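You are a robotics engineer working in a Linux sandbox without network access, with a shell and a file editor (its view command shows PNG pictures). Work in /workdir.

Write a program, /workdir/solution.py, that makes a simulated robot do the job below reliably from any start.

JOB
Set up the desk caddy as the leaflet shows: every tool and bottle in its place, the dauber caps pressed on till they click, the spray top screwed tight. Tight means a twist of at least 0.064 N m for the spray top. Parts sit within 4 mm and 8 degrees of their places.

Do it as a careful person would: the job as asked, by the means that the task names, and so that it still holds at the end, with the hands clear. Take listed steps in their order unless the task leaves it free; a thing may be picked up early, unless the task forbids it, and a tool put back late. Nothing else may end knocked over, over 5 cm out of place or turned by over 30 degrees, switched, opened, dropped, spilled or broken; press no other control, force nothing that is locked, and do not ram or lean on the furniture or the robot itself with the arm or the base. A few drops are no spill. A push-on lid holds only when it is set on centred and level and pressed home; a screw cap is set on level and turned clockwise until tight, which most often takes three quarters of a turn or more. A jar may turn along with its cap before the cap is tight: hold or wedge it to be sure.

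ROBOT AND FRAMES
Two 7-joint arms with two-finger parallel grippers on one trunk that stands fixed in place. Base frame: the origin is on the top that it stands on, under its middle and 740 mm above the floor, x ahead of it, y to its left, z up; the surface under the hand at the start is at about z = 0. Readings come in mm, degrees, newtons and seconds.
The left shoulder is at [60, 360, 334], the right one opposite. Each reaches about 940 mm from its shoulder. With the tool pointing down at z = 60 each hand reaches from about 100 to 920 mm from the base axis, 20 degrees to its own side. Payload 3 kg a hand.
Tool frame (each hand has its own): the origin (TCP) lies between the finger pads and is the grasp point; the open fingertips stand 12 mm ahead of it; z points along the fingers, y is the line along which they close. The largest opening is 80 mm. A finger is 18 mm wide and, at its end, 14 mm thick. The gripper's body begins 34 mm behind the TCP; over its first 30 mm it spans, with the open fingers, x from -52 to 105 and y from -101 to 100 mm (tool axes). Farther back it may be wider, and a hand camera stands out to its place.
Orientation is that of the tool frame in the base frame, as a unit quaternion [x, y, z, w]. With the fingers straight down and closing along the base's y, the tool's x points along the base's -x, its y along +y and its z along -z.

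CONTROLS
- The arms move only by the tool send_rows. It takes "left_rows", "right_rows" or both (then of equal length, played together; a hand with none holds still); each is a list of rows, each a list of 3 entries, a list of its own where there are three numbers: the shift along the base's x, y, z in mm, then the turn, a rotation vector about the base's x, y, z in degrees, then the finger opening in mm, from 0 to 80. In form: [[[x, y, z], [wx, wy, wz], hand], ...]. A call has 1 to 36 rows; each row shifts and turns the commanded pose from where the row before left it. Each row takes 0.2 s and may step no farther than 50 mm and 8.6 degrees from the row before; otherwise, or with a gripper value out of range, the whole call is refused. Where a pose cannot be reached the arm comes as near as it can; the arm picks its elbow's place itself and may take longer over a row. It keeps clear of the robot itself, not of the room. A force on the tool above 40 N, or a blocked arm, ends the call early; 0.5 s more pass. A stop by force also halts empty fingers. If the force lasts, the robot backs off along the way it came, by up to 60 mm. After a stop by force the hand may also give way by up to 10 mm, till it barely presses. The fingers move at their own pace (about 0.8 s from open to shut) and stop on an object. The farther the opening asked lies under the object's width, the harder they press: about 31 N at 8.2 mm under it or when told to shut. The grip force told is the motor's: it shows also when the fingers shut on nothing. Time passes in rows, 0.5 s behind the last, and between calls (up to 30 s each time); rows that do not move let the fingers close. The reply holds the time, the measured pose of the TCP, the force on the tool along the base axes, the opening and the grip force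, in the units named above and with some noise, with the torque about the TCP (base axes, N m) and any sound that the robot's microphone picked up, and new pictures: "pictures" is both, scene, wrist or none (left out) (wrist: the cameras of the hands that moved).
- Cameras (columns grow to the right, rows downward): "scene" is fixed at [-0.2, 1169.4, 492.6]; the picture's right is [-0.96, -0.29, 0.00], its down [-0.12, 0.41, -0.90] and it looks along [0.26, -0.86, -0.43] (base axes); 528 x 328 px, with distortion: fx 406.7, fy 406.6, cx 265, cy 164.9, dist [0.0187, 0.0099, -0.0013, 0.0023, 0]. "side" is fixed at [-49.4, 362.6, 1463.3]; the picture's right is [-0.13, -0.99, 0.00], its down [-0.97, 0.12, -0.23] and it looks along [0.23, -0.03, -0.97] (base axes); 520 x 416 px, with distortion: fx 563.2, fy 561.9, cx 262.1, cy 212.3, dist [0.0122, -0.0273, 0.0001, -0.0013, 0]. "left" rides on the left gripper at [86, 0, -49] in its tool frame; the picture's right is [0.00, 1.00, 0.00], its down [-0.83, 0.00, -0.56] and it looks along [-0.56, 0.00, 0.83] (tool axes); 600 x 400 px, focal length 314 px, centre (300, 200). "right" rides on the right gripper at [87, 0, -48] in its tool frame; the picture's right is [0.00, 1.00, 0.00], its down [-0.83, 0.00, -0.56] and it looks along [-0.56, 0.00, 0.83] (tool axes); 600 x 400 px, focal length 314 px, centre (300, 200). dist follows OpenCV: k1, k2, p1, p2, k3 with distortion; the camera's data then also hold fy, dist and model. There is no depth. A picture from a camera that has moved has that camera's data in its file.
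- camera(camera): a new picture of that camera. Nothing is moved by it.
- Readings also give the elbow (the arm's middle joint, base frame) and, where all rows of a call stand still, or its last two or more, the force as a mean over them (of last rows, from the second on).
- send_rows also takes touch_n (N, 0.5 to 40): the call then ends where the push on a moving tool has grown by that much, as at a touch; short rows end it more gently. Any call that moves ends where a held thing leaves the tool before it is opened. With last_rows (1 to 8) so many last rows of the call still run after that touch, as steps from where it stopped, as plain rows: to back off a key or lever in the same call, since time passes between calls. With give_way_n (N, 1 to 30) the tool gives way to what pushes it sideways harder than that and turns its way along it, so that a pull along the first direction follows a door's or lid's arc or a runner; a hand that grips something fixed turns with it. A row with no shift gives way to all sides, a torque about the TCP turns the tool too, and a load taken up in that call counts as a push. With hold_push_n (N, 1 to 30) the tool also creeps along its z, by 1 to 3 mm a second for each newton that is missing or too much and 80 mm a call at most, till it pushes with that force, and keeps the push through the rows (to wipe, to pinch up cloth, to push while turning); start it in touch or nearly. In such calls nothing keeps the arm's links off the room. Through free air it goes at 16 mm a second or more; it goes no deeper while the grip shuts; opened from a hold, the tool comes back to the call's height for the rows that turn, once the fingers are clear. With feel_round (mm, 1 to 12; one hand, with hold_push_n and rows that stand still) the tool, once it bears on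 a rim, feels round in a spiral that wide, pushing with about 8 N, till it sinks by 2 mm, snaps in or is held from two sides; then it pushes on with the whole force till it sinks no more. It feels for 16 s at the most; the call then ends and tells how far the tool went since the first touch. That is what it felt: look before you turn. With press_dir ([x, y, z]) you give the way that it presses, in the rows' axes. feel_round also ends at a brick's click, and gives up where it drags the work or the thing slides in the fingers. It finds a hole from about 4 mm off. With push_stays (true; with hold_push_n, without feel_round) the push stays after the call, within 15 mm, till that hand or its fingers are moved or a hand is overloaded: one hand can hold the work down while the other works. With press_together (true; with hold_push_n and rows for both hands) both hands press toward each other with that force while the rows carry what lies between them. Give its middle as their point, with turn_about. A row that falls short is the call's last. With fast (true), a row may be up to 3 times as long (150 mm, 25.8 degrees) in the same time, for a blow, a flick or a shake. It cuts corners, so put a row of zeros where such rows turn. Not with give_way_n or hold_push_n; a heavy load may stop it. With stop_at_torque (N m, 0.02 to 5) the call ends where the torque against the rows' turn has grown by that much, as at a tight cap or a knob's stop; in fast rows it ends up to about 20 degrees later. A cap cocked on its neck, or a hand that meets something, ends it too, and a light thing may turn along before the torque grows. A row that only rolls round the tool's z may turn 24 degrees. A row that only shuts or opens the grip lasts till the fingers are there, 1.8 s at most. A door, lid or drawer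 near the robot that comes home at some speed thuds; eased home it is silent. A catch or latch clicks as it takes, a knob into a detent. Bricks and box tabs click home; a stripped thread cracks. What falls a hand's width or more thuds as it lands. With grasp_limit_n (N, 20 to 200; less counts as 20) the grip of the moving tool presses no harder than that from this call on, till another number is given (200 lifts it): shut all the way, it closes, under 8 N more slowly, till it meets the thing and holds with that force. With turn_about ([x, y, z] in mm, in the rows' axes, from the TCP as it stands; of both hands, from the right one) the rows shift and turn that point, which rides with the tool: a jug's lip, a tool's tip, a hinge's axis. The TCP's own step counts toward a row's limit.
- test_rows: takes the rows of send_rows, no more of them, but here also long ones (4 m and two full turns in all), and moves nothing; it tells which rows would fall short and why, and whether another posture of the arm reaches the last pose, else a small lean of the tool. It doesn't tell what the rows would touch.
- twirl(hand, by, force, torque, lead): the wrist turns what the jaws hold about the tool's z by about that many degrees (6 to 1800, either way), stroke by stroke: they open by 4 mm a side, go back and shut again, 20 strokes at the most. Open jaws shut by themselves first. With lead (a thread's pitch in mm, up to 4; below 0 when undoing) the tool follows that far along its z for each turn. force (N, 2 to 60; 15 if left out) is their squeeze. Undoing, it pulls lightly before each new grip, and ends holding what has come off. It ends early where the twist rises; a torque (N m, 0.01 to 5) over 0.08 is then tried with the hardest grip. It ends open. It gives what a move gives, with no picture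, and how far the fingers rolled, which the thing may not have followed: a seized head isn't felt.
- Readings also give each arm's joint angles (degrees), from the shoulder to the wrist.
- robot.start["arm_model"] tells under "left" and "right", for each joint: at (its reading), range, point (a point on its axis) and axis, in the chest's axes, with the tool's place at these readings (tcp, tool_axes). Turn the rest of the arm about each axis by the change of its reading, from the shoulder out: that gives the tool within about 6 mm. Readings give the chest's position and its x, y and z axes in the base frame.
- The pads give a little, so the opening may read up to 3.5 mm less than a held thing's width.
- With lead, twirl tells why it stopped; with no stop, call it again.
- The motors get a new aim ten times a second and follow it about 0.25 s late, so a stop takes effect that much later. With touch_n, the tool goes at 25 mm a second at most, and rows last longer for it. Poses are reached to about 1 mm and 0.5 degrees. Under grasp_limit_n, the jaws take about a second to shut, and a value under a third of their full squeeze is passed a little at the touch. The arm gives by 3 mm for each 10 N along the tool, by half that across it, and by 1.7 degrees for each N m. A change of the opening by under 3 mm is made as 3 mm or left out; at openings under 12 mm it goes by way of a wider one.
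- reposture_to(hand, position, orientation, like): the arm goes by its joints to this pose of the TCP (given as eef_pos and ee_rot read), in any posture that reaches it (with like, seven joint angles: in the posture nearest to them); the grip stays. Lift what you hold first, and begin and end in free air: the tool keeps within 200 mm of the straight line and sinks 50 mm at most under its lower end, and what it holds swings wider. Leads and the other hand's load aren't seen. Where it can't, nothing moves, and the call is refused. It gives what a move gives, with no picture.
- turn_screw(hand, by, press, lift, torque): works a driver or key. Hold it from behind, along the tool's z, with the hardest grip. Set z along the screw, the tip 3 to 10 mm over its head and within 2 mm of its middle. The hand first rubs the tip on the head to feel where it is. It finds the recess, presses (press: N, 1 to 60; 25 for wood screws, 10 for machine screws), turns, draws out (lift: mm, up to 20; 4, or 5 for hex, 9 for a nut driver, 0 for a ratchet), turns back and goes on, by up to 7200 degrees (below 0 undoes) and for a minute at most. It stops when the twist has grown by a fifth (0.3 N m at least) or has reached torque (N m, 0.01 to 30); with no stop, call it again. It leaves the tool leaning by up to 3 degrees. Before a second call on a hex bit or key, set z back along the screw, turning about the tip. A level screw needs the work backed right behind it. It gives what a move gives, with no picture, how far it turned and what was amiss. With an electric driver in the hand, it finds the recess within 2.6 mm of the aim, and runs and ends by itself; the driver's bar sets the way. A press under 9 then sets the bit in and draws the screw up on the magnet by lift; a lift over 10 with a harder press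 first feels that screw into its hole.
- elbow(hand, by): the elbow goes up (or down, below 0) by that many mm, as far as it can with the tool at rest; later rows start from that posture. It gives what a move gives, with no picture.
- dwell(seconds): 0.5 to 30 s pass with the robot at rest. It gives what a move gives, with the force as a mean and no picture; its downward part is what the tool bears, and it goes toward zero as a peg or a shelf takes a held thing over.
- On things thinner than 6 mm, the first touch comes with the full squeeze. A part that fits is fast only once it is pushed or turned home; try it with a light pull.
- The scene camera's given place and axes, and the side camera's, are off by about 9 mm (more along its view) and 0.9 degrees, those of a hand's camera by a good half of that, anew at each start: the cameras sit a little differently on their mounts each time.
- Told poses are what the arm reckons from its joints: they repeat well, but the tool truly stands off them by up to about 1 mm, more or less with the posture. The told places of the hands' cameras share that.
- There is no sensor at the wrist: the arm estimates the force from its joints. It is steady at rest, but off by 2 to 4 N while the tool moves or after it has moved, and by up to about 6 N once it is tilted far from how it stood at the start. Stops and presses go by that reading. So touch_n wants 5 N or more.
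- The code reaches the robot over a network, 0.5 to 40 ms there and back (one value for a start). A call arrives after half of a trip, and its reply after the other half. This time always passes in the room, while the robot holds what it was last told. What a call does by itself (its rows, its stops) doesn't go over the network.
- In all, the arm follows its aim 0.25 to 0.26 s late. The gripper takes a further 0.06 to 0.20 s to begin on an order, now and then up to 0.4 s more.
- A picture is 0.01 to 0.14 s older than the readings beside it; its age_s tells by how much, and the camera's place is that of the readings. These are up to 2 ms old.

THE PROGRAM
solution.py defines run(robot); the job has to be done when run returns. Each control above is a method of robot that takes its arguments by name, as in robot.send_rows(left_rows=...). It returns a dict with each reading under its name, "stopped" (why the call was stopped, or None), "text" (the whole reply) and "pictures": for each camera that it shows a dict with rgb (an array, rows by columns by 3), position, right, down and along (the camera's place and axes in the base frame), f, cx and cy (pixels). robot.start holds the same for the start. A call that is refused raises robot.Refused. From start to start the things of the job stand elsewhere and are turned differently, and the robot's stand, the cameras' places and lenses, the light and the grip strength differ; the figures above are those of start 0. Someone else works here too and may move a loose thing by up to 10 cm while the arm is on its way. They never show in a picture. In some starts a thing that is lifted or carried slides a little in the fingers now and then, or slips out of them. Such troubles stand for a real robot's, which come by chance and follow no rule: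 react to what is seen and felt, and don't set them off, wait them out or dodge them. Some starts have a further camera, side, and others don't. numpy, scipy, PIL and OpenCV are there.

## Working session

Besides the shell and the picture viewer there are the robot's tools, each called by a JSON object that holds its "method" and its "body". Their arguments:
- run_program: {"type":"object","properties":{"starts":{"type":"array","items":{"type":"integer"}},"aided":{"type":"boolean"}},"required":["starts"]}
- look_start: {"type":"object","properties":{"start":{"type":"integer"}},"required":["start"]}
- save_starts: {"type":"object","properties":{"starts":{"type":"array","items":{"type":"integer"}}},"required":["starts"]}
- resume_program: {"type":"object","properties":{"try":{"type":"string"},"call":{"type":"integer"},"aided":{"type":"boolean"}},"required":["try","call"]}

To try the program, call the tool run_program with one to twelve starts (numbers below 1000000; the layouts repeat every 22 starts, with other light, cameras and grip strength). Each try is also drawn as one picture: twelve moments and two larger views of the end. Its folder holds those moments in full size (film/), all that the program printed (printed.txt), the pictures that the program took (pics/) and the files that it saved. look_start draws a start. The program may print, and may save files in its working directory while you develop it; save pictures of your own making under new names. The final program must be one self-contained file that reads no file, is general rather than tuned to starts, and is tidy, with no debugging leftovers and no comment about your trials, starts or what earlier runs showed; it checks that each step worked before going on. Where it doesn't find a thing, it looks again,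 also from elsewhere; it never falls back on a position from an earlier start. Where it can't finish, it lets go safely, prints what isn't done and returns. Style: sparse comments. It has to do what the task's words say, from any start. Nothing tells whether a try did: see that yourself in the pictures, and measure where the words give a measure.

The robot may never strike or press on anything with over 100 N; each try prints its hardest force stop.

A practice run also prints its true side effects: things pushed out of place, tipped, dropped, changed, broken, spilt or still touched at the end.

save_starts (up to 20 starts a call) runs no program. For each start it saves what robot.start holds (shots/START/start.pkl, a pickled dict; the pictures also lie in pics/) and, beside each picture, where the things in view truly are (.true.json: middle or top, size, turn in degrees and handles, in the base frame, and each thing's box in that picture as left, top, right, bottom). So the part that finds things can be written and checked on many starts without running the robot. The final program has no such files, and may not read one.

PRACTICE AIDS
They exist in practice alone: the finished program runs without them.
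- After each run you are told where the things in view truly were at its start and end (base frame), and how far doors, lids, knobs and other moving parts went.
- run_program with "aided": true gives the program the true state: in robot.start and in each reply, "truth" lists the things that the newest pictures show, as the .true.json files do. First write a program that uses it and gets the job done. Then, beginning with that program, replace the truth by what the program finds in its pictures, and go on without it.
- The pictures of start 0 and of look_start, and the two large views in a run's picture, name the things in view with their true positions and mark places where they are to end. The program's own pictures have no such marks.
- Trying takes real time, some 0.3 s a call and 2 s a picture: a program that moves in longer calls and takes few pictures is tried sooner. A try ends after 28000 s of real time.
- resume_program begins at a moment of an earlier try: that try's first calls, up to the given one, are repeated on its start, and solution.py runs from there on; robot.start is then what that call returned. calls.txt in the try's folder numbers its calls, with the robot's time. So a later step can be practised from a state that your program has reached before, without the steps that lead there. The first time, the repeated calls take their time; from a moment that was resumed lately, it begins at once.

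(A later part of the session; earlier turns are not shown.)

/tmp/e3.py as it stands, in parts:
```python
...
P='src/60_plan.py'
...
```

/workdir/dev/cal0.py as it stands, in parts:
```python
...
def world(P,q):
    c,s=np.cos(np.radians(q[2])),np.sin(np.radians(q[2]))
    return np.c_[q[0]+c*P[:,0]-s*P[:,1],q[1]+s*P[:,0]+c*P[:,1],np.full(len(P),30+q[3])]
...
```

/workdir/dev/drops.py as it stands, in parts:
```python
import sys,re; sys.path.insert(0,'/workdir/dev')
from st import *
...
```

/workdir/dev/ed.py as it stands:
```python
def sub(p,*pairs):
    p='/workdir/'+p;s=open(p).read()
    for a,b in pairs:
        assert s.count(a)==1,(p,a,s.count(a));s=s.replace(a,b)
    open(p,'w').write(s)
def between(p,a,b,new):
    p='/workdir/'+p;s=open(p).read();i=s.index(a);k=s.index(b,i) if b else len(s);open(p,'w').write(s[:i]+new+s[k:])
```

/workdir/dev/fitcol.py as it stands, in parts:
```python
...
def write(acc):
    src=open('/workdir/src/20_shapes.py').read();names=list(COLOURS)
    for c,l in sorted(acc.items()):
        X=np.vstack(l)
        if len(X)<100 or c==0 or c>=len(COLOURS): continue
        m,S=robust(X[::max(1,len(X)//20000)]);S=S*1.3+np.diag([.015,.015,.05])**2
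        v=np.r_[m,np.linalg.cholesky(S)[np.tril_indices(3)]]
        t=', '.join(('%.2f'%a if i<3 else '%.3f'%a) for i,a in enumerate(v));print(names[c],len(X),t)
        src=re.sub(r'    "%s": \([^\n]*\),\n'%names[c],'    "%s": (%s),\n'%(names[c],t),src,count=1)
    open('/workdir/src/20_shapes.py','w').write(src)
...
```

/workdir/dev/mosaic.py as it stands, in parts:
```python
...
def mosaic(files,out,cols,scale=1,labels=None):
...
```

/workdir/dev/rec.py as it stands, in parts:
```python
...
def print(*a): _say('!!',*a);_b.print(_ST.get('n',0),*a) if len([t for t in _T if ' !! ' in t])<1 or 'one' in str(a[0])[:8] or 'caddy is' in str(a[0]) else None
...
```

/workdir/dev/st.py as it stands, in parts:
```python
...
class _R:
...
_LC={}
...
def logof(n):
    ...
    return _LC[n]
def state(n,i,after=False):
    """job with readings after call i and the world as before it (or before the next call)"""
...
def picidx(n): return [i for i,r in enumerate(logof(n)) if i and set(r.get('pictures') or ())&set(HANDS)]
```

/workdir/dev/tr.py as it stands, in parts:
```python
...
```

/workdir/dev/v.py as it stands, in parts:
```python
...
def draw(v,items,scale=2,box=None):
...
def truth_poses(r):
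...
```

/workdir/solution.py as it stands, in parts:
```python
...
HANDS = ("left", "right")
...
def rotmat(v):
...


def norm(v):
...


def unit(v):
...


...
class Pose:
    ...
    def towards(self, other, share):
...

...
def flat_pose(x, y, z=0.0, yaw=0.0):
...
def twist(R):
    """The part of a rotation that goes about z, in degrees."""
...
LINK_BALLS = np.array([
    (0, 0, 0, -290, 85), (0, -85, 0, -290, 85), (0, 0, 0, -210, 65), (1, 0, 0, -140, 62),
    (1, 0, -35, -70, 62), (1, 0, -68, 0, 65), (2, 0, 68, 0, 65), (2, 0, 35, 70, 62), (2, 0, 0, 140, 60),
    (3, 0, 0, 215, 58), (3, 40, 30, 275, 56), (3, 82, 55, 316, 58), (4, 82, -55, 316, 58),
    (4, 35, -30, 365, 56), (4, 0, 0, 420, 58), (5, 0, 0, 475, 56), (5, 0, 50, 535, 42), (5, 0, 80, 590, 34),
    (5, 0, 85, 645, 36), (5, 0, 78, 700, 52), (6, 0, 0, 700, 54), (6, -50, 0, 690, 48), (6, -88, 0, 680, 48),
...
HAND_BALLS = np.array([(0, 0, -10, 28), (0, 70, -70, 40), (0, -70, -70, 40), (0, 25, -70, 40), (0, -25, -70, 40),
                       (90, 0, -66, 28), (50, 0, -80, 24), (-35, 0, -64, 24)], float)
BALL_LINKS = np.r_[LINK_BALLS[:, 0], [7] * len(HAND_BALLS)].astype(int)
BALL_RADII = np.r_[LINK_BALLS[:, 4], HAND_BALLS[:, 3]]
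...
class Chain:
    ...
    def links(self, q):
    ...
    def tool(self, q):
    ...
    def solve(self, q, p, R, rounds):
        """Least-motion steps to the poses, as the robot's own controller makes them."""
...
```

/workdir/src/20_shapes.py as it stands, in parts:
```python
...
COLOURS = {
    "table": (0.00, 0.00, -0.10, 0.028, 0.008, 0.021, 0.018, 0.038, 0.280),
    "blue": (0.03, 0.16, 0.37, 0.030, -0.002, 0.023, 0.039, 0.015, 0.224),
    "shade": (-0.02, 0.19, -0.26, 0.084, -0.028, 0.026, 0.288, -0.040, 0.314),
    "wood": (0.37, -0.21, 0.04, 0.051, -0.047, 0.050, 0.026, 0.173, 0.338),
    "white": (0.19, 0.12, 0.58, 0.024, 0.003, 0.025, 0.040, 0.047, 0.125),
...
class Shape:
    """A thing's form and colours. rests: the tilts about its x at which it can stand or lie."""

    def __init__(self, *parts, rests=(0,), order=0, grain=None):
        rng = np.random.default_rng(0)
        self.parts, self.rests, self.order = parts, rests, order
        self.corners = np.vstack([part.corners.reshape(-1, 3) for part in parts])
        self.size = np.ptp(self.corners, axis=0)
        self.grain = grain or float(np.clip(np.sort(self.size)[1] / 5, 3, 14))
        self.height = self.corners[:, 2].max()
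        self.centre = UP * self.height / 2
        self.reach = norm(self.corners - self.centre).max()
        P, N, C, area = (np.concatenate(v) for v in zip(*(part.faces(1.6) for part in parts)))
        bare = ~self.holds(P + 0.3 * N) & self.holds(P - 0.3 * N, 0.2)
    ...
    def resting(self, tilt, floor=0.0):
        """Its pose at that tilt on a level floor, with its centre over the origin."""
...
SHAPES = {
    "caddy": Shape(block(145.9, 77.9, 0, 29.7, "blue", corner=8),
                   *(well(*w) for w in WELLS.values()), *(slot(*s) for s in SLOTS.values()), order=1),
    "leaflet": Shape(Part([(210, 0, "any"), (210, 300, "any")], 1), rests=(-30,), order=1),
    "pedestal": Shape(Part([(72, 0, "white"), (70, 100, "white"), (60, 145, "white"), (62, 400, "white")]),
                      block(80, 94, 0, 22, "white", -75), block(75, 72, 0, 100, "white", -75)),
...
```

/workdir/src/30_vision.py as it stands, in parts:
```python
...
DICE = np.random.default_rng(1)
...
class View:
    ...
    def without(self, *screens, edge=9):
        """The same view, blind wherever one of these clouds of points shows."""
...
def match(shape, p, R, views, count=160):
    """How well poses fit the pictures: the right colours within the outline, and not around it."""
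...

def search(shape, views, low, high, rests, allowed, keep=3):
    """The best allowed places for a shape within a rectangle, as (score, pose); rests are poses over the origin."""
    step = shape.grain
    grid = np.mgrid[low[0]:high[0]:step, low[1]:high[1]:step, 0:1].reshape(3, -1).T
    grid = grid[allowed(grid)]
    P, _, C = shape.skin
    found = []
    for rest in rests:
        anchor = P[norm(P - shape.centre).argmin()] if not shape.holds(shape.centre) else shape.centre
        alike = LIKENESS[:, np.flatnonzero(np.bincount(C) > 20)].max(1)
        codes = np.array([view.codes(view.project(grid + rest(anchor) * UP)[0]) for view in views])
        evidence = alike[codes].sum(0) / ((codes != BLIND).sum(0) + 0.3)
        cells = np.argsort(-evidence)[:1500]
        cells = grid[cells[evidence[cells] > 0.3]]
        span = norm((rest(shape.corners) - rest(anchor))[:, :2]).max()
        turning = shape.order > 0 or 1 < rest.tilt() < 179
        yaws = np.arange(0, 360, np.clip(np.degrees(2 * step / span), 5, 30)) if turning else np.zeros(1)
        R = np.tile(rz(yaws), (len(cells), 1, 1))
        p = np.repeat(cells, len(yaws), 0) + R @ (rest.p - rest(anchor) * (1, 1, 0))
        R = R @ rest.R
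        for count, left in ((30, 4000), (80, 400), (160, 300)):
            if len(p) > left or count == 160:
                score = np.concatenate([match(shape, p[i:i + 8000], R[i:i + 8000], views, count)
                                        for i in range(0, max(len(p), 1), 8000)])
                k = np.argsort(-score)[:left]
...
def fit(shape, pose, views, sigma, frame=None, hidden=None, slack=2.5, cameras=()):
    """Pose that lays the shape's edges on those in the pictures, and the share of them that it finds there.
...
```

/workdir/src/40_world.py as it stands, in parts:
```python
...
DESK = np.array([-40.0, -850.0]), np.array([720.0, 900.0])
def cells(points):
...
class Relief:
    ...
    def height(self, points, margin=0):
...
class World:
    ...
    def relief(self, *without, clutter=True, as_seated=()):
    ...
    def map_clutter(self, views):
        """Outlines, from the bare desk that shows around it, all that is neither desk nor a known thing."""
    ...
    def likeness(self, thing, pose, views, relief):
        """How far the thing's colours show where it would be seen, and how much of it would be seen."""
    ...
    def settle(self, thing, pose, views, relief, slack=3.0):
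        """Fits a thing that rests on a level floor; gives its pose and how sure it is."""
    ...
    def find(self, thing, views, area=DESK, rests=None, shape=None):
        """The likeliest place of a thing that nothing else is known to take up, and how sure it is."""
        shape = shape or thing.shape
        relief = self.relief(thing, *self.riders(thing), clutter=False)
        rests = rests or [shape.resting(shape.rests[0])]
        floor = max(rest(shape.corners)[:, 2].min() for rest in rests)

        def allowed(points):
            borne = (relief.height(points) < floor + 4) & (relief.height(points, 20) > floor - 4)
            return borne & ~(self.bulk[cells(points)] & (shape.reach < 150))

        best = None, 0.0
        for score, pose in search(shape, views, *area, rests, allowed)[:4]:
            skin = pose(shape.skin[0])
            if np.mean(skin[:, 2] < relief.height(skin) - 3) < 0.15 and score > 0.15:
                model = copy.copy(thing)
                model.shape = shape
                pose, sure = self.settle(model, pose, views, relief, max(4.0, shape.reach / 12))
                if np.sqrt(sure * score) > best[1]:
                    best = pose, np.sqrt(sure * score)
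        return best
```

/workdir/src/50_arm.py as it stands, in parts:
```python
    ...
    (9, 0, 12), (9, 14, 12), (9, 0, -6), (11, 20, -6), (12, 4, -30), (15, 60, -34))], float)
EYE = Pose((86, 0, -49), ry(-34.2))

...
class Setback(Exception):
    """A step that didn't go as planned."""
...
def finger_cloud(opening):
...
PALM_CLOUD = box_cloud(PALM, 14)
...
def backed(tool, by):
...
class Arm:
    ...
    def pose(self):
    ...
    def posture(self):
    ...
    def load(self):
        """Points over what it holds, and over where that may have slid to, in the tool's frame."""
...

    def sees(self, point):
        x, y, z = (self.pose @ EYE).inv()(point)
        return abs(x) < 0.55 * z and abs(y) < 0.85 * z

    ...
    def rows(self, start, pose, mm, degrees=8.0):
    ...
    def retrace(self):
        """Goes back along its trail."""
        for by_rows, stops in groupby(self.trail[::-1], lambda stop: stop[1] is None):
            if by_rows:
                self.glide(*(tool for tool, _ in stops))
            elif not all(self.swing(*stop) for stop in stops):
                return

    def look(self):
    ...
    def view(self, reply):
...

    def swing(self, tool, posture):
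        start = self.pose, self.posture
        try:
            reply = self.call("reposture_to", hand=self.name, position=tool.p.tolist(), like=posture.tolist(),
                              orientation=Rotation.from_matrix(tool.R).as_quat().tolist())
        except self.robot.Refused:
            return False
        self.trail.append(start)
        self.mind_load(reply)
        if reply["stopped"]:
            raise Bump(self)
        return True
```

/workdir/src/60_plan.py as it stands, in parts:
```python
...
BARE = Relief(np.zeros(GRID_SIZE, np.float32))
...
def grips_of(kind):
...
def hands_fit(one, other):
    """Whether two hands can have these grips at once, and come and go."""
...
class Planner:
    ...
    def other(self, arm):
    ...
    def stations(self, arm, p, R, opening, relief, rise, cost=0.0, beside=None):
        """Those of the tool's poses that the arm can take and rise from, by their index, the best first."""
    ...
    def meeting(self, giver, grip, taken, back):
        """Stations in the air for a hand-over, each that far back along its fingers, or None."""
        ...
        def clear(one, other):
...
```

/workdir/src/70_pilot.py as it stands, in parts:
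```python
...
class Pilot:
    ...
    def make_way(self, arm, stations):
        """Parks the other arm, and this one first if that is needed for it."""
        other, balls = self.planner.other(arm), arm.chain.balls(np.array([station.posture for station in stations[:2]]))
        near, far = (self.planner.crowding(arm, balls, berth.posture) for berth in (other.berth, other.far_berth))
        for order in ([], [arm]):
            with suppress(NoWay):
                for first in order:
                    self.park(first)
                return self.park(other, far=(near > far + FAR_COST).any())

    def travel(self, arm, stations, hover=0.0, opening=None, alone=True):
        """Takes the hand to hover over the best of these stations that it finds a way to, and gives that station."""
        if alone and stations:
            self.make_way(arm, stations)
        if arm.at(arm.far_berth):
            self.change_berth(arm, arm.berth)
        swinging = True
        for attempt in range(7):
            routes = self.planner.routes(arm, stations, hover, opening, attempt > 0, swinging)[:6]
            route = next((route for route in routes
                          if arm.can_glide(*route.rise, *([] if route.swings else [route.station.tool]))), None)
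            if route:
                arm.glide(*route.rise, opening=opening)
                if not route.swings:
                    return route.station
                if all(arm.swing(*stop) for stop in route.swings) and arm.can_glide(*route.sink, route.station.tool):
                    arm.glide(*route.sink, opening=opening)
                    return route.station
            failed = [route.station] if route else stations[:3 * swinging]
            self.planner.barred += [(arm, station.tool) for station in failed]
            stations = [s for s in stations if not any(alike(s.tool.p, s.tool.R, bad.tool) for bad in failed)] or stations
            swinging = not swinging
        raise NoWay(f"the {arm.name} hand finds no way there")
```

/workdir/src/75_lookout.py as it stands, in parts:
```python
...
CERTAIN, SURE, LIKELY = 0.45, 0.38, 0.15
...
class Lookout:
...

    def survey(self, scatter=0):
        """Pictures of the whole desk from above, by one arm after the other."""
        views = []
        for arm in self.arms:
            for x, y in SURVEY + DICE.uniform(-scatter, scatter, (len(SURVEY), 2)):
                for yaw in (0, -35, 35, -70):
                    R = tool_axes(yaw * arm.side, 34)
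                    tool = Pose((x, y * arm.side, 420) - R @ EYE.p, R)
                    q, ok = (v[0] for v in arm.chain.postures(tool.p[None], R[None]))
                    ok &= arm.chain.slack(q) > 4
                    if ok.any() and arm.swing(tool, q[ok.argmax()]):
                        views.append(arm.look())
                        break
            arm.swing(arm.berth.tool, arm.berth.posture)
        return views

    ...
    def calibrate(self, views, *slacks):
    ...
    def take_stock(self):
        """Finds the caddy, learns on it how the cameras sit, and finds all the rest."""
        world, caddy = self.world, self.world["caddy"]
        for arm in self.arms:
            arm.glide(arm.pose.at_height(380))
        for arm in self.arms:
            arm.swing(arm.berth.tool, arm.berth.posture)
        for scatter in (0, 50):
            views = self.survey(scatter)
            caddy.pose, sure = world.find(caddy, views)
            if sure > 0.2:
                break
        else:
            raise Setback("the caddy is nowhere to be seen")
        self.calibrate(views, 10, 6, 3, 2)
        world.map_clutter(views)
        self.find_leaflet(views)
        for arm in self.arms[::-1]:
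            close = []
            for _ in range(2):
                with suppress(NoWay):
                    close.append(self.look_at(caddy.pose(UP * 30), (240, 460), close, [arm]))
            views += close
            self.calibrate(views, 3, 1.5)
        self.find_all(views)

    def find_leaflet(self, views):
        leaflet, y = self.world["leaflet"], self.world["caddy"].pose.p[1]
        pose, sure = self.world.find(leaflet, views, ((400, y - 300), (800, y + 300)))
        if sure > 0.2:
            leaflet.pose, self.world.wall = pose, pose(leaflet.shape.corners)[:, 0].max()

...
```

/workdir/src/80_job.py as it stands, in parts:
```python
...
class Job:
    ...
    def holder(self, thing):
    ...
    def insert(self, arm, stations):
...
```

```bash
cd /workdir && sed -n 1,45p src/20_shapes.py | cut -c1-120 | tail -12; cat > /tmp/e.py <<'E'
import sys; sys.path.insert(0,'/workdir/dev')
from ed import *
sub('src/20_shapes.py',
('''rests: the tilts about its x at which it can stand or lie."""

    def __init__(self, *parts, rests=(0,), order=0, grain=None):
        rng = np.random.default_rng(0)
        self.parts, self.rests, self.order = parts, rests, order''','''rests: the tilts about its x at which it can stand or lie."""

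    def __init__(self, *parts, rests=(0,), order=0, grain=None, yaws=(0, 360)):
        rng = np.random.default_rng(0)
        self.parts, self.rests, self.order, self.yaws = parts, rests, order, yaws'''),
('rests=(-30,), order=1),','rests=(-30,), order=1, yaws=(-135, -45)),'))
sub('src/30_vision.py',
('yaws = np.arange(0, 360, np.clip(','yaws = np.arange(*shape.yaws, np.clip('),
('allowed, keep=3):','allowed, keep=4):'),('np.argsort(-evidence)[:1500]','np.argsort(-evidence)[:2500]'))
sub('src/40_world.py',('rests, allowed)[:4]:','rests, allowed):'))
sub('src/50_arm.py',
('''    def sees(self, point):''','''    def link_screens(self):
        """Points round each ball of the arm's links."""
        balls = self.chain.balls(self.posture[None])[0]
        return [ball + 0.85 * radius * ROUND for ball, radius in zip(balls, LINK_BALLS[:, 4])]

    def sees(self, point):'''),
('EYE = Pose(','ROUND = unit(np.array([way for way in product((-1.0, 0, 1), repeat=3) if any(way)]))\nEYE = Pose('),
('''    def swing(self, tool, posture):
        start = self.pose, self.posture
''','''    def swing(self, tool, posture, halvings=0):
        """Goes by the joints, in shorter pieces if the robot won't do it in one; tells whether it got there."""
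        start = self.pose, self.posture
'''),
('''        except self.robot.Refused:
            return False
''','''        except self.robot.Refused:
            middle = (self.posture + posture) / 2
            stops = (Pose(*(v[0] for v in self.chain.tool(middle[None]))), middle), (tool, posture)
            return halvings > 0 and all(self.swing(*stop, halvings - 1) for stop in stops)
'''),
('elif not all(self.swing(*stop) for stop in stops):','elif not all(self.swing(*stop, 3) for stop in stops):'))
sub('src/70_pilot.py',
('if all(arm.swing(*stop) for stop in route.swings)','if all(arm.swing(*stop, 3) for stop in route.swings)'),
('''        other, balls = self.planner.other(arm), arm.chain.balls(np.array([station.posture for station in stations[:2]]))
''','''        other = self.planner.other(arm)
        balls = arm.chain.balls(np.array([arm.posture, *(station.posture for station in stations[:2])]))
'''))
sub('src/75_lookout.py',
('''                        views.append(arm.look())
''','''                        views.append(arm.look().without(*self.backdrop(arm), edge=1))
'''),
('''    def survey(self, scatter=0):''','''    def backdrop(self, arm):
        """The robot's own parts and the leaflet, where this arm's camera might take them for something else."""
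        screens = arm.link_screens()[:16] + self.planner.other(arm).link_screens()
        return screens + [part.corners.reshape(-1, 3) for part in SHAPES["mast"].parts]

    def survey(self, scatter=0):'''),
('''        self.calibrate(views, 10, 6, 3, 2)
''','''        self.calibrate(views, 10, 6, 3)
        either_way = [world.settle(caddy, caddy.pose @ flat_pose(0, 0, 0, yaw), views, BARE) for yaw in (0, 180)]
        caddy.pose, _ = max(either_way, key=lambda found: found[1])
        self.calibrate(views, 3, 2)
'''))
sub('src/40_world.py',
('''        shape = shape or thing.shape
''','''        shape, leaflet = shape or thing.shape, self["leaflet"]
        if area is DESK and leaflet.pose is not None:
            views = [view.without(leaflet.pose(leaflet.shape.corners), edge=1) for view in views]
'''))
sub('src/75_lookout.py',("The robot's own parts and the leaflet, where","The robot's own parts, where"))
E
python /tmp/e.py
cat > dev/t_stock2.py <<'E'
"""replays take_stock on the logged pictures"""
import sys; sys.path.insert(0,'/workdir/dev')
from st import *
import st
def stock(n):
    L=logof(n);r=st._R();r.start=L[0];j=Job(r);rd=j.arms[0].readings;idx=picidx(n);pos=[0]
    def nxt():
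        i=idx[pos[0]];pos[0]+=1
        for x in L[:i+1]: rd.update({k:v for k,v in x.items() if k!='pictures'})
        a=next(a for a in j.arms if a.name in L[i]['pictures']);p=L[i]['pictures'][a.name]
        return a,a.view({'pictures':{a.name:{**p,'rgb':cv2.imdecode(p['rgb'],1)}}})
    def survey(scatter=0):
        out=[]
        while idx[pos[0]]<38:
            a,v=nxt();out.append(v.without(*j.lookout.backdrop(a),edge=1))
        j.views=out
        return out
    j.lookout.survey=survey;j.lookout.look_at=lambda *a,**k:nxt()[1]
    for a in j.arms: a.glide=a.swing=lambda *a,**k:True
    j.notes=[];W=j.world;f=W.find;s=W.settle
    def find(t,*a,**k):
        r=f(t,*a,**k);j.notes.append((t.name,r[1]));return r
    W.find=find
    j.lookout.take_stock();T={}
    for x in L[:idx[pos[0]-1]]: T.update(truth_poses(x))
    return j,T
if __name__=='__main__':
  for run in sorted(sum((glob.glob('/workdir/runs/'+a+'*') for a in sys.argv[1:]),[])):
    n=run.split('/')[-1];t0=time.time()
    try: j,T=stock(n)
    except FileNotFoundError: continue
    W=j.world;out=[]
    for name,t in W.things.items():
        if t.pose is None: out.append(name+':NONE')
        elif name in T:
            d=norm(t.centre-T[name](t.shape.centre));a=abs(twist(t.pose.R@T[name].R.T))*(t.shape.order==1)
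            if d>5 or a>5: out.append(f'{name}:{d:.0f}mm {a:.0f}deg')
    print(n[-3:],'L%d'%(int(n.split('start')[1])%22),'%.0fs'%(time.time()-t0),'leaf %.0f'%twist(W['leaflet'].pose.R),' '.join(f'{a[:5]}{b:.2f}' for a,b in j.notes if b<.45),'|',*out,flush=True);st._LC.clear()
E
(OMP_NUM_THREADS=1 python dev/t_stock2.py 034_start27 034_start280 034_start281 > /tmp/o1 2>&1 &  OMP_NUM_THREADS=1 python dev/t_stock2.py 034_start28[2-7] > /tmp/o2 2>&1; wait); cat /tmp/o1 /tmp/o2
```

```text
COLOUR = {name: k for k, name in enumerate([*COLOURS, "any"])}
RAGGED = [COLOUR[name] for name in ("red", "hair")]


def spread_along(counts):
    """Owner of each of sum(counts) samples, and its share of the way along that owner."""
    owner = np.repeat(np.arange(len(counts)), counts)
    return owner, (np.arange(len(owner)) - np.repeat(np.cumsum(counts) - counts, counts) + 0.5) / counts[owner]


class Part:
    """A solid swept along its z from rows of (half width, height, colour from there on); round if it has no depth."""
276 L12 47s leaf -91 caddy0.39 |
277 L13 49s leaf -91  |
278 L14 46s leaf -93  |
279 L15 48s leaf -92 caddy0.23 | caddy:10mm 180deg
280 L16 45s leaf -90  |
281 L17 48s leaf -88 caddy0.34 sprit0.00 | spritz bottle:NONE
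282 L18 49s leaf -90 caddy0.41 |
283 L19 45s leaf -89  |
284 L20 51s leaf -92  |
285 L21 49s leaf -88  |
286 L0 48s leaf -89  |
287 L1 49s leaf -90  |
```

```bash
cd /workdir && cat > /tmp/a.py <<'E'
import sys; sys.path.insert(0,'/workdir/dev')
from t_stock2 import *
j,T=stock('034_start279');W=j.world;c=W['caddy'];V=j.views
print(c.pose.p,twist(c.pose.R),T['caddy'].p,twist(T['caddy'].R))
for p in (c.pose,c.pose@flat_pose(0,0,0,180),T['caddy']):
    q,s=W.settle(c,p,V,BARE);print(q.p,twist(q.R),s,fit(c.shape,p,V,(3,3,.3,.1,.1,1),slack=3)[1],W.likeness(c,q,V,BARE),match(c.shape,q.p[None],q.R[None],V,400))
ims=[draw(v,[(c.shape,T['caddy'])],1.5,420) for v in V]
ims=[i for i in ims if i is not None][:3]
j,T=stock('034_start281');W=j.world;c=W['spritz bottle'];V=j.views;p=T['spritz bottle']
print(p.p,[round(float(match(c.shape,p.p[None],p.R[None],[v])[0]),2) for v in V],match(c.shape,p.p[None],p.R[None],V),W.settle(c,p,V,W.relief(clutter=False)),W.bulk[cells(p.p)])
ims+=[i for i in [draw(v,[(c.shape,p)],4,420) for v in V] if i is not None][:3]
mosaic(ims,'/workdir/view/a.png',3,1,list('abcdef'))
E
OMP_NUM_THREADS=1 python /tmp/a.py
```

```text
[334.3 204.8  -0. ] -93.76644303526315 [335. 204.   0.] -94.0
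[334.3 204.8  -0. ] -93.7650410712919 0.6161319716135661 0.9468444444444445 (np.float32(0.6515741), 4.3425) [0.3]
[334.2 204.8  -0. ] 86.24784382169655 0.31111968122752365 0.511504424778761 (np.float32(0.60780567), 4.3325) [0.3]
[334.3 204.8   0. ] -93.76541206048063 0.6162383981280857 0.9468444444444445 (np.float32(0.6515741), 4.3425) [0.3]
[ 85. -13.   0.] [0.0, 0.0, 0.0, 0.0, 0.54, 0.49, 0.0, 0.0, 0.0, 0.0, 0.0, 0.0, 0.39, 0.55, 0.0, 0.0, 0.0, 0.0, 0.0, 0.0] [0.5] (<v.Pose object at 0x7fcf11117830>, np.float64(0.6258226010837119)) False
```

View /workdir/view/a.png

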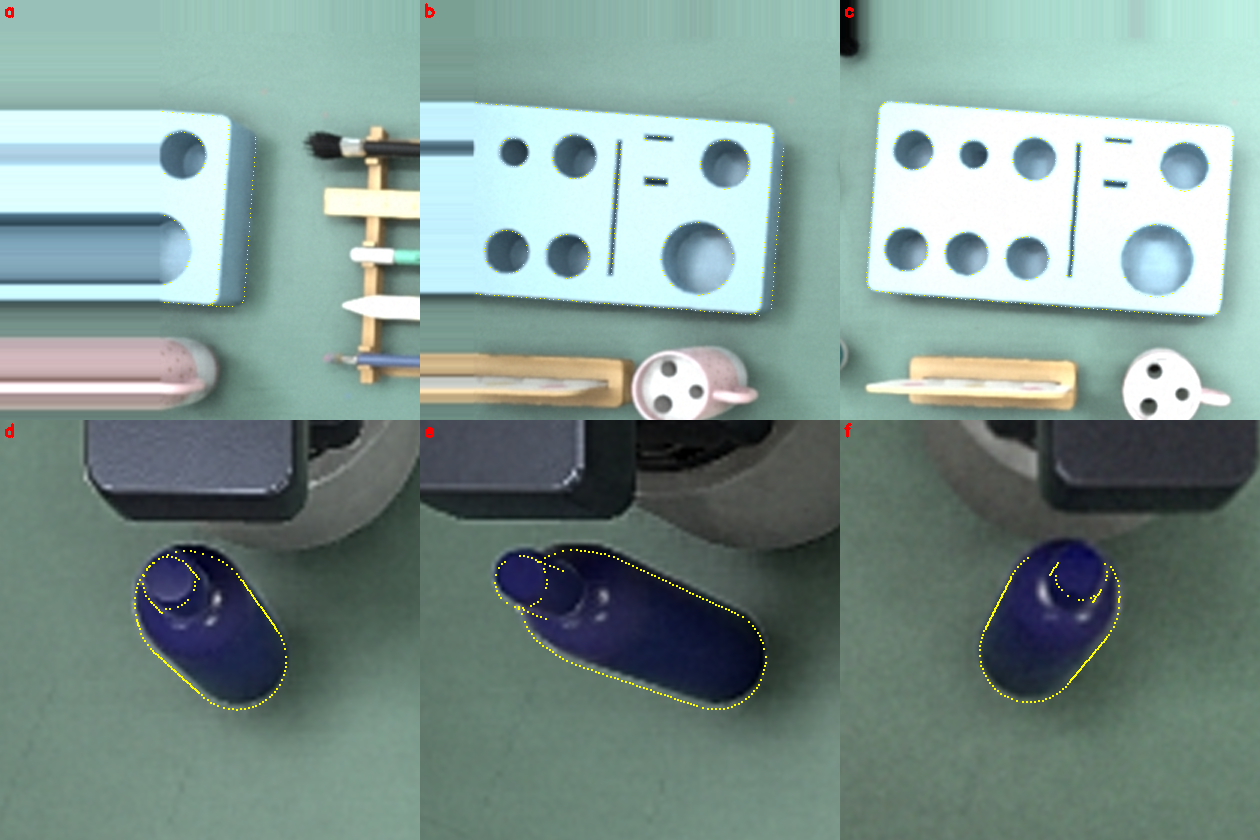

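```bash
cd /workdir && cat > /tmp/a.py <<'E'
import sys; sys.path.insert(0,'/workdir/dev')
from t_stock2 import *
j,T=stock('034_start281');W=j.world;c=W['spritz bottle'];V=j.views;p=T['spritz bottle'];rel=W.relief(c,clutter=False)
sk=p(c.shape.skin[0]);print(np.mean(sk[:,2]<rel.height(sk)-3),rel.height(p.p),rel.height(p.p,20))
print([(round(s,2),q.p) for s,q in search(c.shape,V,*DESK,[c.shape.resting(0)],lambda q:(rel.height(q)<4)&~W.bulk[cells(q)])])
print(W.find(c,V))
print({k:np.round(v[:3],2).tolist() for k,v in COLOURS.items()})
E
OMP_NUM_THREADS=1 python /tmp/a.py; grep "find spritz" runs/034_start281/trace.txt | head -5
```

```text
0.1775 0.0 107.0
[(np.float64(0.56), array([ 82.4, -12.6,   0. ])), (np.float64(0.55), array([ 83.6, -13.3,   0. ])), (np.float64(0.51), array([83.2, -9.3,  0. ]))]
(None, 0.0)
{'table': [0.0, 0.0, -0.1], 'blue': [0.03, 0.16, 0.37], 'shade': [-0.02, 0.19, -0.26], 'wood': [0.37, -0.21, 0.04], 'white': [0.19, 0.12, 0.58], 'black': [0.16, 0.07, -1.11], 'teal': [-0.48, 0.08, -0.5], 'pink': [0.64, 0.22, -0.18], 'navy': [0.07, 0.69, -1.03], 'lilac': [0.31, 0.35, -0.01], 'slate': [0.16, 0.3, -0.35], 'red': [0.55, 0.09, 0.03], 'pale': [0.26, 0.05, -0.03], 'rose': [0.34, 0.08, 0.16], 'steel': [0.21, 0.03, 0.25], 'cream': [0.25, -0.16, 0.48], 'mint': [-0.22, -0.05, 0.12], 'denim': [0.07, 0.28, -0.17], 'card': [0.21, 0.05, 0.23], 'ply': [0.32, -0.14, 0.35], 'frost': [0.15, 0.1, 0.14], 'tan': [0.16, -0.06, -0.54], 'mirror': [0.02, -0.02, -0.28], 'hair': [0.16, 0.06, -0.97], 'chrome': [0.2, 0.01, -0.0], 'ivory': [0.21, -0.01, 0.49], 'glaze': [0.17, 0.07, -0.12], 'bore': [0.23, 0.05, -0.25]}
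64 t114   find spritz bottle None 0.00
425 t887   find spritz bottle None 0.00
425 t887   find spritz bottle [86.   2.6 16.8] y-13.3 t90 0.18
425 t887   find spritz bottle [ 87.2 -17.1  30. ] y0.0 t0 0.19
425 t887   find spritz bottle [ 68.7 -47.7  46.8] y158.3 t90 0.13
```

```bash
cd /workdir && cat > /tmp/e.py <<'E'
import sys; sys.path.insert(0,'/workdir/dev')
from ed import *
sub('src/40_world.py',('relief.height(skin) - 3) < 0.15 and score > 0.15:','relief.height(skin) - 3) < 0.3 and score > 0.15:'))
between('src/75_lookout.py','        for scatter in (0, 50):\n','        world.map_clutter(views)\n        self.find_leaflet','''        for scatter in (0, 50):
            views = self.survey(scatter)
            if self.find_caddy(views):
                break
        else:
            raise Setback("the caddy is nowhere to be seen")
''')
sub('src/75_lookout.py',('''    def find_leaflet(self, views):''','''    def find_caddy(self, views):
        world, caddy = self.world, self.world["caddy"]
        caddy.pose, sure = world.find(caddy, views)
        if sure > LIKELY:
            self.calibrate(views, 10, 6)
            either_way = [world.settle(caddy, caddy.pose @ flat_pose(0, 0, 0, yaw), views, BARE, 14)[0] for yaw in (0, 180)]
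            caddy.pose, sure = max((world.settle(caddy, pose, views, BARE) for pose in either_way), key=lambda found: found[1])
            self.calibrate(views, 6, 3, 2)
        return sure > 0.25

    def find_leaflet(self, views):'''))
E
python /tmp/e.py; cat > /tmp/a.py <<'E'
import sys; sys.path.insert(0,'/workdir/dev')
from st import *
j=state('034_start280',608,True);W=j.world;P=j.planner;t=W['creaser'];a=j.holder(t);b=P.other(a)
for kind in ('creaser','ruler'):
  G=[g for g in grips_of(kind) if g.cost<4.5];t.kind=kind;t.shape=SHAPES[kind];res={}
  for _ in range(400):
    g,h=G[DICE.integers(len(G))],G[DICE.integers(len(G))]
    if abs(g.pose.R[2,2])>.4 or h.pose.p[2]<g.pose.p[2] or not hands_fit(g,h): continue
    d=round(float(g.pose.R[:,2]@h.pose.R[:,2])*8)/8
    if len(res.get(d,[]))<8: res.setdefault(d,[]).append((int(P.meeting(a,g,h,120) is not None),int(norm(g.pose.p-h.pose.p))))
  for d in sorted(res): print(kind,d,res[d])
E
time OMP_NUM_THREADS=1 python /tmp/a.py
```

```text
creaser -0.625 [(1, 43)]
creaser -0.375 [(1, 50)]
creaser -0.125 [(1, 80)]
creaser 0.0 [(1, 83), (1, 76)]
creaser 0.125 [(0, 44)]
ruler -0.75 [(1, 110), (1, 80), (1, 56)]
ruler -0.625 [(1, 43), (1, 62)]
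ruler -0.5 [(1, 45), (1, 85)]
ruler -0.25 [(1, 77), (1, 78)]
ruler 0.0 [(1, 85), (1, 110)]
ruler 0.25 [(1, 109), (1, 96)]
real	0m17.560s
user	0m16.459s
sys	0m0.720s
```

```bash
cd /workdir && cat > /tmp/a.py <<'E'
import sys; sys.path.insert(0,'/workdir/dev')
from st import *
j=state('034_start280',608,True);W=j.world;P=j.planner;t=W['creaser'];a=j.holder(t);b=P.other(a);res=[]
for kind in ('creaser','ruler'):
  G=[g for g in grips_of(kind) if g.cost<5.5];t.kind=kind;t.shape=SHAPES[kind];n=0
  while n<45:
    g,h=G[DICE.integers(len(G))],G[DICE.integers(len(G))]
    d=g.pose.R[:,2]@h.pose.R[:,2]
    if abs(g.pose.R[2,2])>.4 or h.pose.p[2]<g.pose.p[2] or d<-.05 or not hands_fit(g,h): continue
    n+=1;f=lambda k:norm(backed(g.pose,k).p-backed(h.pose,k).p)
    ba,bb=(x.pose(HAND_BALLS[:,:3])[None] for x in (g,h));gap=(norm(ba[0][:,None]-bb[0])-HAND_BALLS[:,3,None]-HAND_BALLS[:,3]).min()
    res.append((int(f(220)),int(gap),int(P.meeting(a,g,h,120) is not None)))
print(sorted(res))
E
time OMP_NUM_THREADS=1 python /tmp/a.py | sed 's/, / /g'
```

```text
[(269 3 0) (278 9 1) (288 18 0) (289 21 0) (291 16 1) (292 9 0) (295 32 1) (296 23 1) (296 30 1) (304 14 1) (310 26 1) (314 12 0) (314 40 1) (314 40 1) (315 16 0) (316 13 1) (317 26 1) (318 2 0) (318 17 0) (318 25 1) (319 14 0) (319 26 1) (319 26 1) (321 12 0) (321 18 1) (323 19 1) (327 24 1) (327 25 1) (328 1 1) (328 8 0) (328 21 1) (329 19 1) (330 5 1) (331 11 1) (332 5 1) (333 25 1) (334 13 1) (334 29 1) (335 24 1) (336 32 1) (338 20 1) (339 31 1) (340 -5 1) (340 8 1) (341 26 1) (341 28 1) (341 30 1) (342 10 1) (342 25 1) (343 -4 0) (343 24 1) (343 38 1) (344 1 0) (345 22 1) (346 1 1) (347 41 1) (349 11 1) (349 14 1) (350 2 1) (350 15 1) (350 43 1) (351 4 1) (351 34 1) (353 15 1) (353 45 1) (354 20 1) (354 34 1) (356 10 1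) (362 36 1) (366 26 1) (367 0 1) (368 27 1) (368 27 1) (368 33 1) (370 31 1) (371 31 1) (372 36 1) (373 33 1) (373 42 1) (374 12 1) (375 36 1) (375 36 1) (380 41 1) (381 18 1) (383 43 1) (384 8 1) (387 46 1) (396 20 1) (396 56 1) (401 59 1)]
real	1m16.014s
user	1m11.621s
sys	0m2.829s
```

```bash
cd /workdir && for a in "286 150 330" "287 60 135" "285 225 245"; do set -- $a; echo == $1; python dev/tr.py 034_start$1 $2 $3 | grep -v "sight\|feel\|hold\|aim\|find\|snap\|push" | cut -c1-135 | head -24; done
```

```text
== 286
153  travel right [360. 279. 116.] c0.3 q[34, 51, 39, 87, -36, 56, -126]
159 take third cap left s18 b-15 y0 c13.0 at [159.3 444.2 0. ] y-0.0 t0
165  travel right [ 204. -755. 380.] c0.0 q[-68, -24, -2, 136, -1, 68, 0]
170  test row 2, 3, 4 (row 2: the arm would meet the robot's body; short by 120.0 mm and
171  test row 14 (row 14: the arm would meet the robot's body; short by 11.0 mm and 1.0 
172  test row 14 (row 14: the arm would meet the robot's body; short by 11.0 mm and 1.0 
177  test row 2, 3, 4 (row 2: the arm would meet the robot's body; short by 12.0 mm and 
183  test row 2, 3, 4 (row 2: the arm would meet the robot's body; short by 12.0 mm and 
188  test row 2, 3, 4 (row 2: the arm would meet the robot's body; short by 11.0 mm and 
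188 shove third cap left [-40. 69. 0.]
189  test row 14 (row 14: the arm would meet the robot's body; short by 10.0 mm and 4.0 
190  test row 14, 16, 17 (row 14: the arm would meet the robot's body; short by 7.0 mm a
191  test row 14 (row 14: the arm would meet the robot's body; short by 10.0 mm and 4.0 
192  test row 14, 16, 17 (row 14: the arm would meet the robot's body; short by 7.0 mm a
193  test row 14 (row 14: the arm would meet the robot's body; short by 10.0 mm and 4.0 
194  test row 14, 16, 17 (row 14: the arm would meet the robot's body; short by 7.0 mm a
199  test row 2, 3, 4 (row 2: the arm would meet the robot's body; short by 106.0 mm and
204  test row 2, 3, 4 (row 2: the arm would meet the robot's body; short by 106.0 mm and
209  test row 2, 3, 4 (row 2: the arm would meet the robot's body; short by 106.0 mm and
209 shove third cap left [-104. 60. 0.]
215  travel left [195. 425. 57.] c18.1 q[-7, 20, -42, 164, -134, -22, -35]
218  odd {'left hand out of reach, approached as far as the arm can': "row 7 (row 7: the arm would meet the robot's body; short by 4.0 
219 seek third cap
225  travel left [136. 564. 153.] c1.2 q[-73, 5, -5, 150, 9, 86, 4]
== 287
60  calibrate [[-3.3, 4.8, -9.5, -0.7, 0.5, 0.2], [0.0, 2.5, -0.1, 0.3, 0.1, -0.5]][304.6 308.8 -0. ] y-91.4 t0
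60 set_aside third cap
60 take third cap left s22 b-15 y0 c10.0 at [182.5 310.9 0. ] y-0.0 t0
65  test row 2, 3, 4 (row 2: the arm would meet the robot's body; short by 20.0 mm and 
66  test row 14, 15, 16, 17 (row 14: the arm would meet the robot's body; short by 9.0 
67  test row 14 (row 14: the arm would meet the robot's body; short by 17.0 mm and 2.0 
68  test row 14, 15, 16, 17 (row 14: the arm would meet the robot's body; short by 9.0 
73  test row 2, 3, 4 (row 2: the arm would meet the robot's body; short by 20.0 mm and 
74  test row 14, 15, 16, 17 (row 14: the arm would meet the robot's body; short by 11.0
75  test row 14 (row 14: the arm would meet the robot's body; short by 17.0 mm and 2.0 
76  test row 14, 15, 16, 17 (row 14: the arm would meet the robot's body; short by 11.0
81  test row 2, 3, 4 (row 2: the arm would meet the robot's body; short by 20.0 mm and 
82  test row 14, 15, 16, 17 (row 14: the arm would meet the robot's body; short by 8.0 
83  test row 14, 16, 17 (row 14: the arm would meet the robot's body; short by 16.0 mm 
84  test row 14, 15, 16, 17 (row 14: the arm would meet the robot's body; short by 8.0 
89  test row 2, 3, 4 (row 2: the arm would meet the robot's body; short by 20.0 mm and 
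89 take third cap right s22 b-15 y0 c15.6 at [182.5 310.9 0. ] y-0.0 t0
95  travel left [204. 755. 379.] c0.0 q[-69, -24, -1, 137, 0, 67, 0]
100  test row 2, 3, 4 (row 2: the arm would meet the robot's body; short by 42.0 mm and 
105  test row 2, 3, 4 (row 2: the arm would meet the robot's body; short by 42.0 mm and 
110  test row 2, 3, 4 (row 2: the arm would meet the robot's body; short by 45.0 mm and 
115  test row 2, 3, 4 (row 2: the arm would meet the robot's body; short by 45.0 mm and 
115 set_aside dome brush
115 take dome brush left s38 b-15 y0 c6.5 at [134.4 230.4 0. ] y-0.0 t0
== 285
227 take third cap right s14 b0 y0 c9.0 at [ 180.8 -562.1 0. ] y0.0 t0
233  travel right [ 181. -562. 39.] c2.4 q[-44, 16, -31, 161, -121, -10, -133]
237 insert third cap right s14 b0 y-180 c6.7
240 refused reposture_to it found no way there; nothing moved
243 refused reposture_to it found no way there; nothing moved
```

```bash
cd /workdir && cat > dev/t_meet.py <<'E'
import sys,re; sys.path.insert(0,'/workdir/dev')
from st import *
import st
np.set_printoptions(suppress=True,precision=0,linewidth=200)
out=[]
for run in sorted(glob.glob('/workdir/runs/034*')):
    n=run.split('/')[-1];L=logof(n);j=state(n,50);A={a.name:a for a in j.arms};rd={}
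    for i,r in enumerate(L):
        if i and r['call'][0]=='test_rows':
            k=r['call'][1];h=list(k)[0][:-5];a=A[h];o=j.planner.other(a);a.readings.update(rd)
            pose=a.pose;q=a.posture[None];m=re.search(r'fall short: row ([\d, ]+) \(row (\d+): ([^;]*); short by ([\d.]+) mm and ([\d.]+)',r['text'])
            if 'fall short' in r['text'] and not m: m=re.search(r'row ([\d, ]+) \(row (\d+): ([^;]*); short by ([\d.]+) mm and ([\d.]+)',r['text'])
            bad=int(m[2]) if m else 999
            for kk,row in enumerate(k[h+'_rows'],1):
                nxt=Pose(pose.p+row[0],rotmat(np.array(row[1],float))@pose.R);N=max(1,int(max(norm(np.array(row[0]))/20,norm(np.array(row[1]))/5)))
                for s in range(1,N+1):
                    x=pose.towards(nxt,s/N);q,ok=a.chain.solve(q,x.p[None],x.R[None],4)
                pose=nxt
                out.append(dict(n=n,i=i,h=h,k=kk,q=q[0],ok=ok[0],qo=o.posture,w=a.width,p=pose.p,R=pose.R,bad=kk==bad,why=m[3] if kk==bad else '',short=(float(m[4]),float(m[5])) if kk==bad else 0,len=norm(np.array(row[0])),held=r['world']['arms'][h][2]))
                if kk==bad: break
        elif i and 'refused' not in r and r['call'][0]=='send_rows' and not any('out of reach' in x for x in r):
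            for h in HANDS:
                if h+'_rows' in r['call'][1]:
                    a=A[h];a.readings.update(r);out.append(dict(n=n,i=i,h=h,k=0,q=a.posture,ok=True,qo=j.planner.other(a).posture,w=a.width,p=a.pose.p,R=a.pose.R,bad=False,why='',short=0,held=r['world']['arms'][h][2]))
        rd.update({k:v for k,v in r.items() if k!='pictures'})
    st._LC.clear()
pickle.dump(out,open('/tmp/meet.pkl','wb'))
from collections import Counter
print(len(out),Counter(o['why'] for o in out))
E
OMP_NUM_THREADS=1 python dev/t_meet.py
cat > dev/t_meet2.py <<'E'
import sys,re; sys.path.insert(0,'/workdir/dev')
from st import *
np.set_printoptions(suppress=True,precision=0,linewidth=200)
out=pickle.load(open('/tmp/meet.pkl','rb'));j=state('034_start284',50);A={a.name:a for a in j.arms};seen=set();rows=[]
for o in out:
    a=A[o['h']];b=a.chain.balls(o['q'][None])[0];ob=j.planner.other(a).chain.balls(o['qo'][None])[0]
    G=norm(b[:,None]-b)-BALL_RADII[:,None]-BALL_RADII;G[~((BALL_LINKS>=5)[:,None]&(BALL_LINKS<=2))]=999
    H=norm(b[:,None]-ob)-BALL_RADII[:,None]-BALL_RADII;H[BALL_LINKS<3]=999
    c=Pose(o['p'],o['R'])(np.vstack([PALM_CLOUD,finger_cloud(round(o['w']))]));rad=min(norm(c[:,:2]-x.chain.shoulder[:2]).min() for x in j.arms)
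    mast=j.world.robot[cells(c)];M=SHAPES['mast'].points[::40];md=norm(c[::3,None]-M).min() if abs(o['p'][1])<250 and o['p'][0]<300 else 999
    key=(o['n'],o['h'],tuple((o['p']/10).round()),tuple((o['q']/8).round()))
    if key in seen: continue
    seen.add(key);rows.append((o,G.min(),np.unravel_index(G.argmin(),G.shape),H.min(),np.unravel_index(H.argmin(),H.shape),rad,md))
for bad in (True,False):
  print('BAD' if bad else 'OK');n=0
  for o,g,gi,h,hi,rad,md in sorted(rows,key=lambda r:min(r[1],r[3],r[5]-72)):
    if o['bad']==bad and o['ok'] and (not bad or 'meet' in o['why']) and (bad or n<22):
        n+=1;print(o['n'][-3:],o['i'],o['h'][0],o['k'],o['short'] or '',o['p'],'self %.0f'%g,*gi,'other %.0f'%h,*hi,'rad %.0f'%rad,'mast %.0f'%md if md<60 else '',(o['held'] or '')[:3])
E
OMP_NUM_THREADS=1 python dev/t_meet2.py | head -90
```

```text
18707 Counter({'': 18609, "the arm would meet the robot's body": 90, 'the arm would meet the other arm': 7, 'the arm is stretched': 1})
BAD
286 493 l 2 (25.0, 4.0) [155. 450.  39.] self 5 30 2 other 569 19 6 rad 76  
286 498 l 2 (43.0, 4.0) [155. 450.  39.] self 5 30 2 other 569 19 6 rad 76  
286 508 l 2 (43.0, 4.0) [155. 450.  39.] self 5 30 2 other 573 19 6 rad 76  
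286 253 l 2 (16.0, 0.0) [147. 453.  43.] self 10 26 0 other 564 9 9 rad 82  
286 234 l 2 (12.0, 0.0) [144. 449.  39.] self 15 25 0 other 596 9 9 rad 82  
286 239 l 2 (36.0, 0.0) [144. 449.  39.] self 15 25 0 other 476 12 10 rad 82  
286 244 l 2 (36.0, 0.0) [144. 449.  39.] self 15 25 0 other 591 9 9 rad 82  
285 169 r 2 (10.0, 1.0) [  84. -222.   39.] self 15 18 5 other 271 14 9 rad 97  
287 213 l 2 (49.0, 4.0) [184. 309.  42.] self 16 26 0 other 322 12 10 rad 92  
286 183 l 2 (12.0, 2.0) [160. 445.  39.] self 16 27 0 other 556 9 9 rad 89  
286 188 l 2 (11.0, 2.0) [160. 445.  39.] self 16 27 0 other 562 9 9 rad 89  
286 177 l 2 (12.0, 1.0) [160. 445.  39.] self 21 25 0 other 518 9 9 rad 88  
286 171 l 14 (11.0, 1.0) [160. 445.  87.] self 20 22 6 other 495 9 9 rad 88  
287 235 r 2 (37.0, 3.0) [184. 309.  42.] self 226 15 8 other 23 25 0 rad 91  
287 66 l 14 (9.0, 1.0) [185. 311.  97.] self 22 22 6 other 393 12 10 rad 91  
287 100 r 2 (42.0, 11.0) [185. 311.  42.] self 239 15 8 other 22 19 5 rad 91  
287 110 r 2 (45.0, 11.0) [185. 311.  42.] self 239 15 8 other 20 19 5 rad 91  
287 115 r 2 (45.0, 11.0) [185. 311.  42.] self 239 15 8 other 23 19 5 rad 91  
287 65 l 2 (20.0, 2.0) [185. 311.  82.] self 31 25 0 other 393 12 10 rad 91  
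286 199 l 2 (106.0, 19.0) [182. 410.  56.] self 23 25 0 other 508 9 9 rad 91  
286 204 l 2 (106.0, 19.0) [182. 410.  56.] self 23 25 0 other 506 9 9 rad 91  
286 189 l 14 (10.0, 4.0) [182. 410.  94.] self 32 22 6 other 505 9 9 rad 91  
286 190 l 14 (7.0, 1.0) [182. 410.  94.] self 21 22 6 other 485 9 9 rad 91  
286 170 l 2 (120.0, 20.0) [160. 445.  39.] self 21 25 0 other 545 9 9 rad 92  
280 574 l 2 (13.0, 0.0) [282. 427. 170.] self 21 22 6 other 252 12 9 rad 104  mop
287 208 l 2 (109.0, 18.0) [184. 310.  42.] self 24 25 0 other 361 12 10 rad 93  
287 288 l 14 (16.0, 3.0) [195. 349.  68.] self 29 25 0 other 386 12 10 rad 94  
287 289 l 14 (11.0, 1.0) [195. 349.  68.] self 29 25 0 other 384 12 10 rad 94  
287 282 l 2 (23.0, 3.0) [195. 349.  56.] self 26 25 0 other 398 12 10 rad 94  
287 67 l 14 (17.0, 2.0) [184. 310.  80.] self 31 32 2 other 374 12 10 rad 94  
276 156 l 12 (37.0, 12.0) [180. 390. 161.] self 36 30 6 other 448 12 10 rad 94  pin
285 162 r 2 (7.0, 2.0) [  85. -222.   39.] self 23 26 0 other 321 11 9 rad 98  
285 163 r 14 (7.0, 3.0) [  84. -222.   90.] self 28 22 5 other 295 15 9 rad 97  
285 156 r 2 (7.0, 1.0) [  84. -222.   39.] self 30 25 0 other 287 14 9 rad 101  
280 510 l 8 (17.0, 2.0) [200.  53. 293.] self 168 15 8 other 42 19 11 rad 270  
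282 459 l 5 (46.0, 7.0) [-144.  566.  332.] self 133 15 8 other 44 9 19 rad 206  
280 509 l 10 (8.0, 1.0) [195.  38. 260.] self 161 15 8 other 50 19 11 rad 274  
282 542 l 14 (8.0, 5.0) [297. 513. 121.] self 189 25 0 other 64 30 26 rad 270  
280 508 l 2 (59.0, 0.0) [227.  21. 201.] self 157 15 8 other 74 25 25 rad 274  
282 458 l 14 (19.0, 2.0) [369. 521. 120.] self 195 15 8 other 94 30 26 rad 320  
282 544 l 14 (8.0, 3.0) [356. 577. 212.] self 217 15 8 other 105 25 26 rad 347  
282 545 l 13 (8.0, 1.0) [392. 559. 201.] self 211 15 8 other 112 25 26 rad 354  
282 543 l 13 (20.0, 5.0) [415. 559. 201.] self 218 15 8 other 128 25 26 rad 373  
284 534 l 2 (396.0, 39.0) [450. 522. 420.] self 155 15 8 other 283 12 10 rad 275  mop
OK
284 742 r 3  [461. -22. 224.] self 186 15 8 other -3 25 25 rad 425  
277 523 l 0  [ 483. -109.  234.] self 190 15 8 other -3 25 25 rad 409  
284 747 l 0  [441.  -1. 189.] self 187 15 8 other -2 25 25 rad 424  
277 519 l 3  [ 483. -109.  234.] self 189 15 8 other -2 25 25 rad 408  
285 798 l 3  [424. 127. 224.] self 113 16 8 other -0 25 25 rad 299  
285 803 r 0  [421.  92. 195.] self 177 15 8 other 1 25 25 rad 388  
280 715 r 3  [442.  79. 236.] self 162 15 8 other 1 25 25 rad 382  
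282 437 r 3  [344.  38. 228.] self 130 15 8 other 3 25 25 rad 314  
280 639 l 0  [ 340. -115.  194.] self 164 16 8 other 4 32 25 rad 337  
280 634 r 3  [ 379. -135.  227.] self 161 15 8 other 5 25 32 rad 316  
282 499 r 3  [461.  92. 258.] self 176 15 8 other 8 25 25 rad 406  
283 490 l 3  [348. 110. 225.] self 134 16 8 other 8 25 25 rad 280  
283 511 r 3  [510.  81. 257.] self 188 15 8 other 8 25 25 rad 460  
283 495 r 0  [380.  77. 254.] self 157 15 8 other 9 25 25 rad 399  
284 612 l 3  [369.   4. 276.] self 111 16 8 other 9 25 25 rad 322  
284 588 r 3  [353. -85. 218.] self 138 15 8 other 10 25 25 rad 282  
284 591 r 0  [354. -86. 217.] self 138 15 8 other 11 25 25 rad 282  
283 372 r 3  [491.  28. 224.] self 204 15 8 other 17 25 25 rad 489  
287 297 l 10  [238. 298.  94.] self 18 22 6 other 373 12 10 rad 137  
278 217 r 13  [258. 296. 181.] self 217 15 8 other 18 26 5 rad 111  spr
287 288 l 9  [249. 285. 104.] self 18 22 6 other 369 12 10 rad 148  
287 288 l 10  [238. 298.  94.] self 19 22 6 other 374 12 10 rad 137  
```

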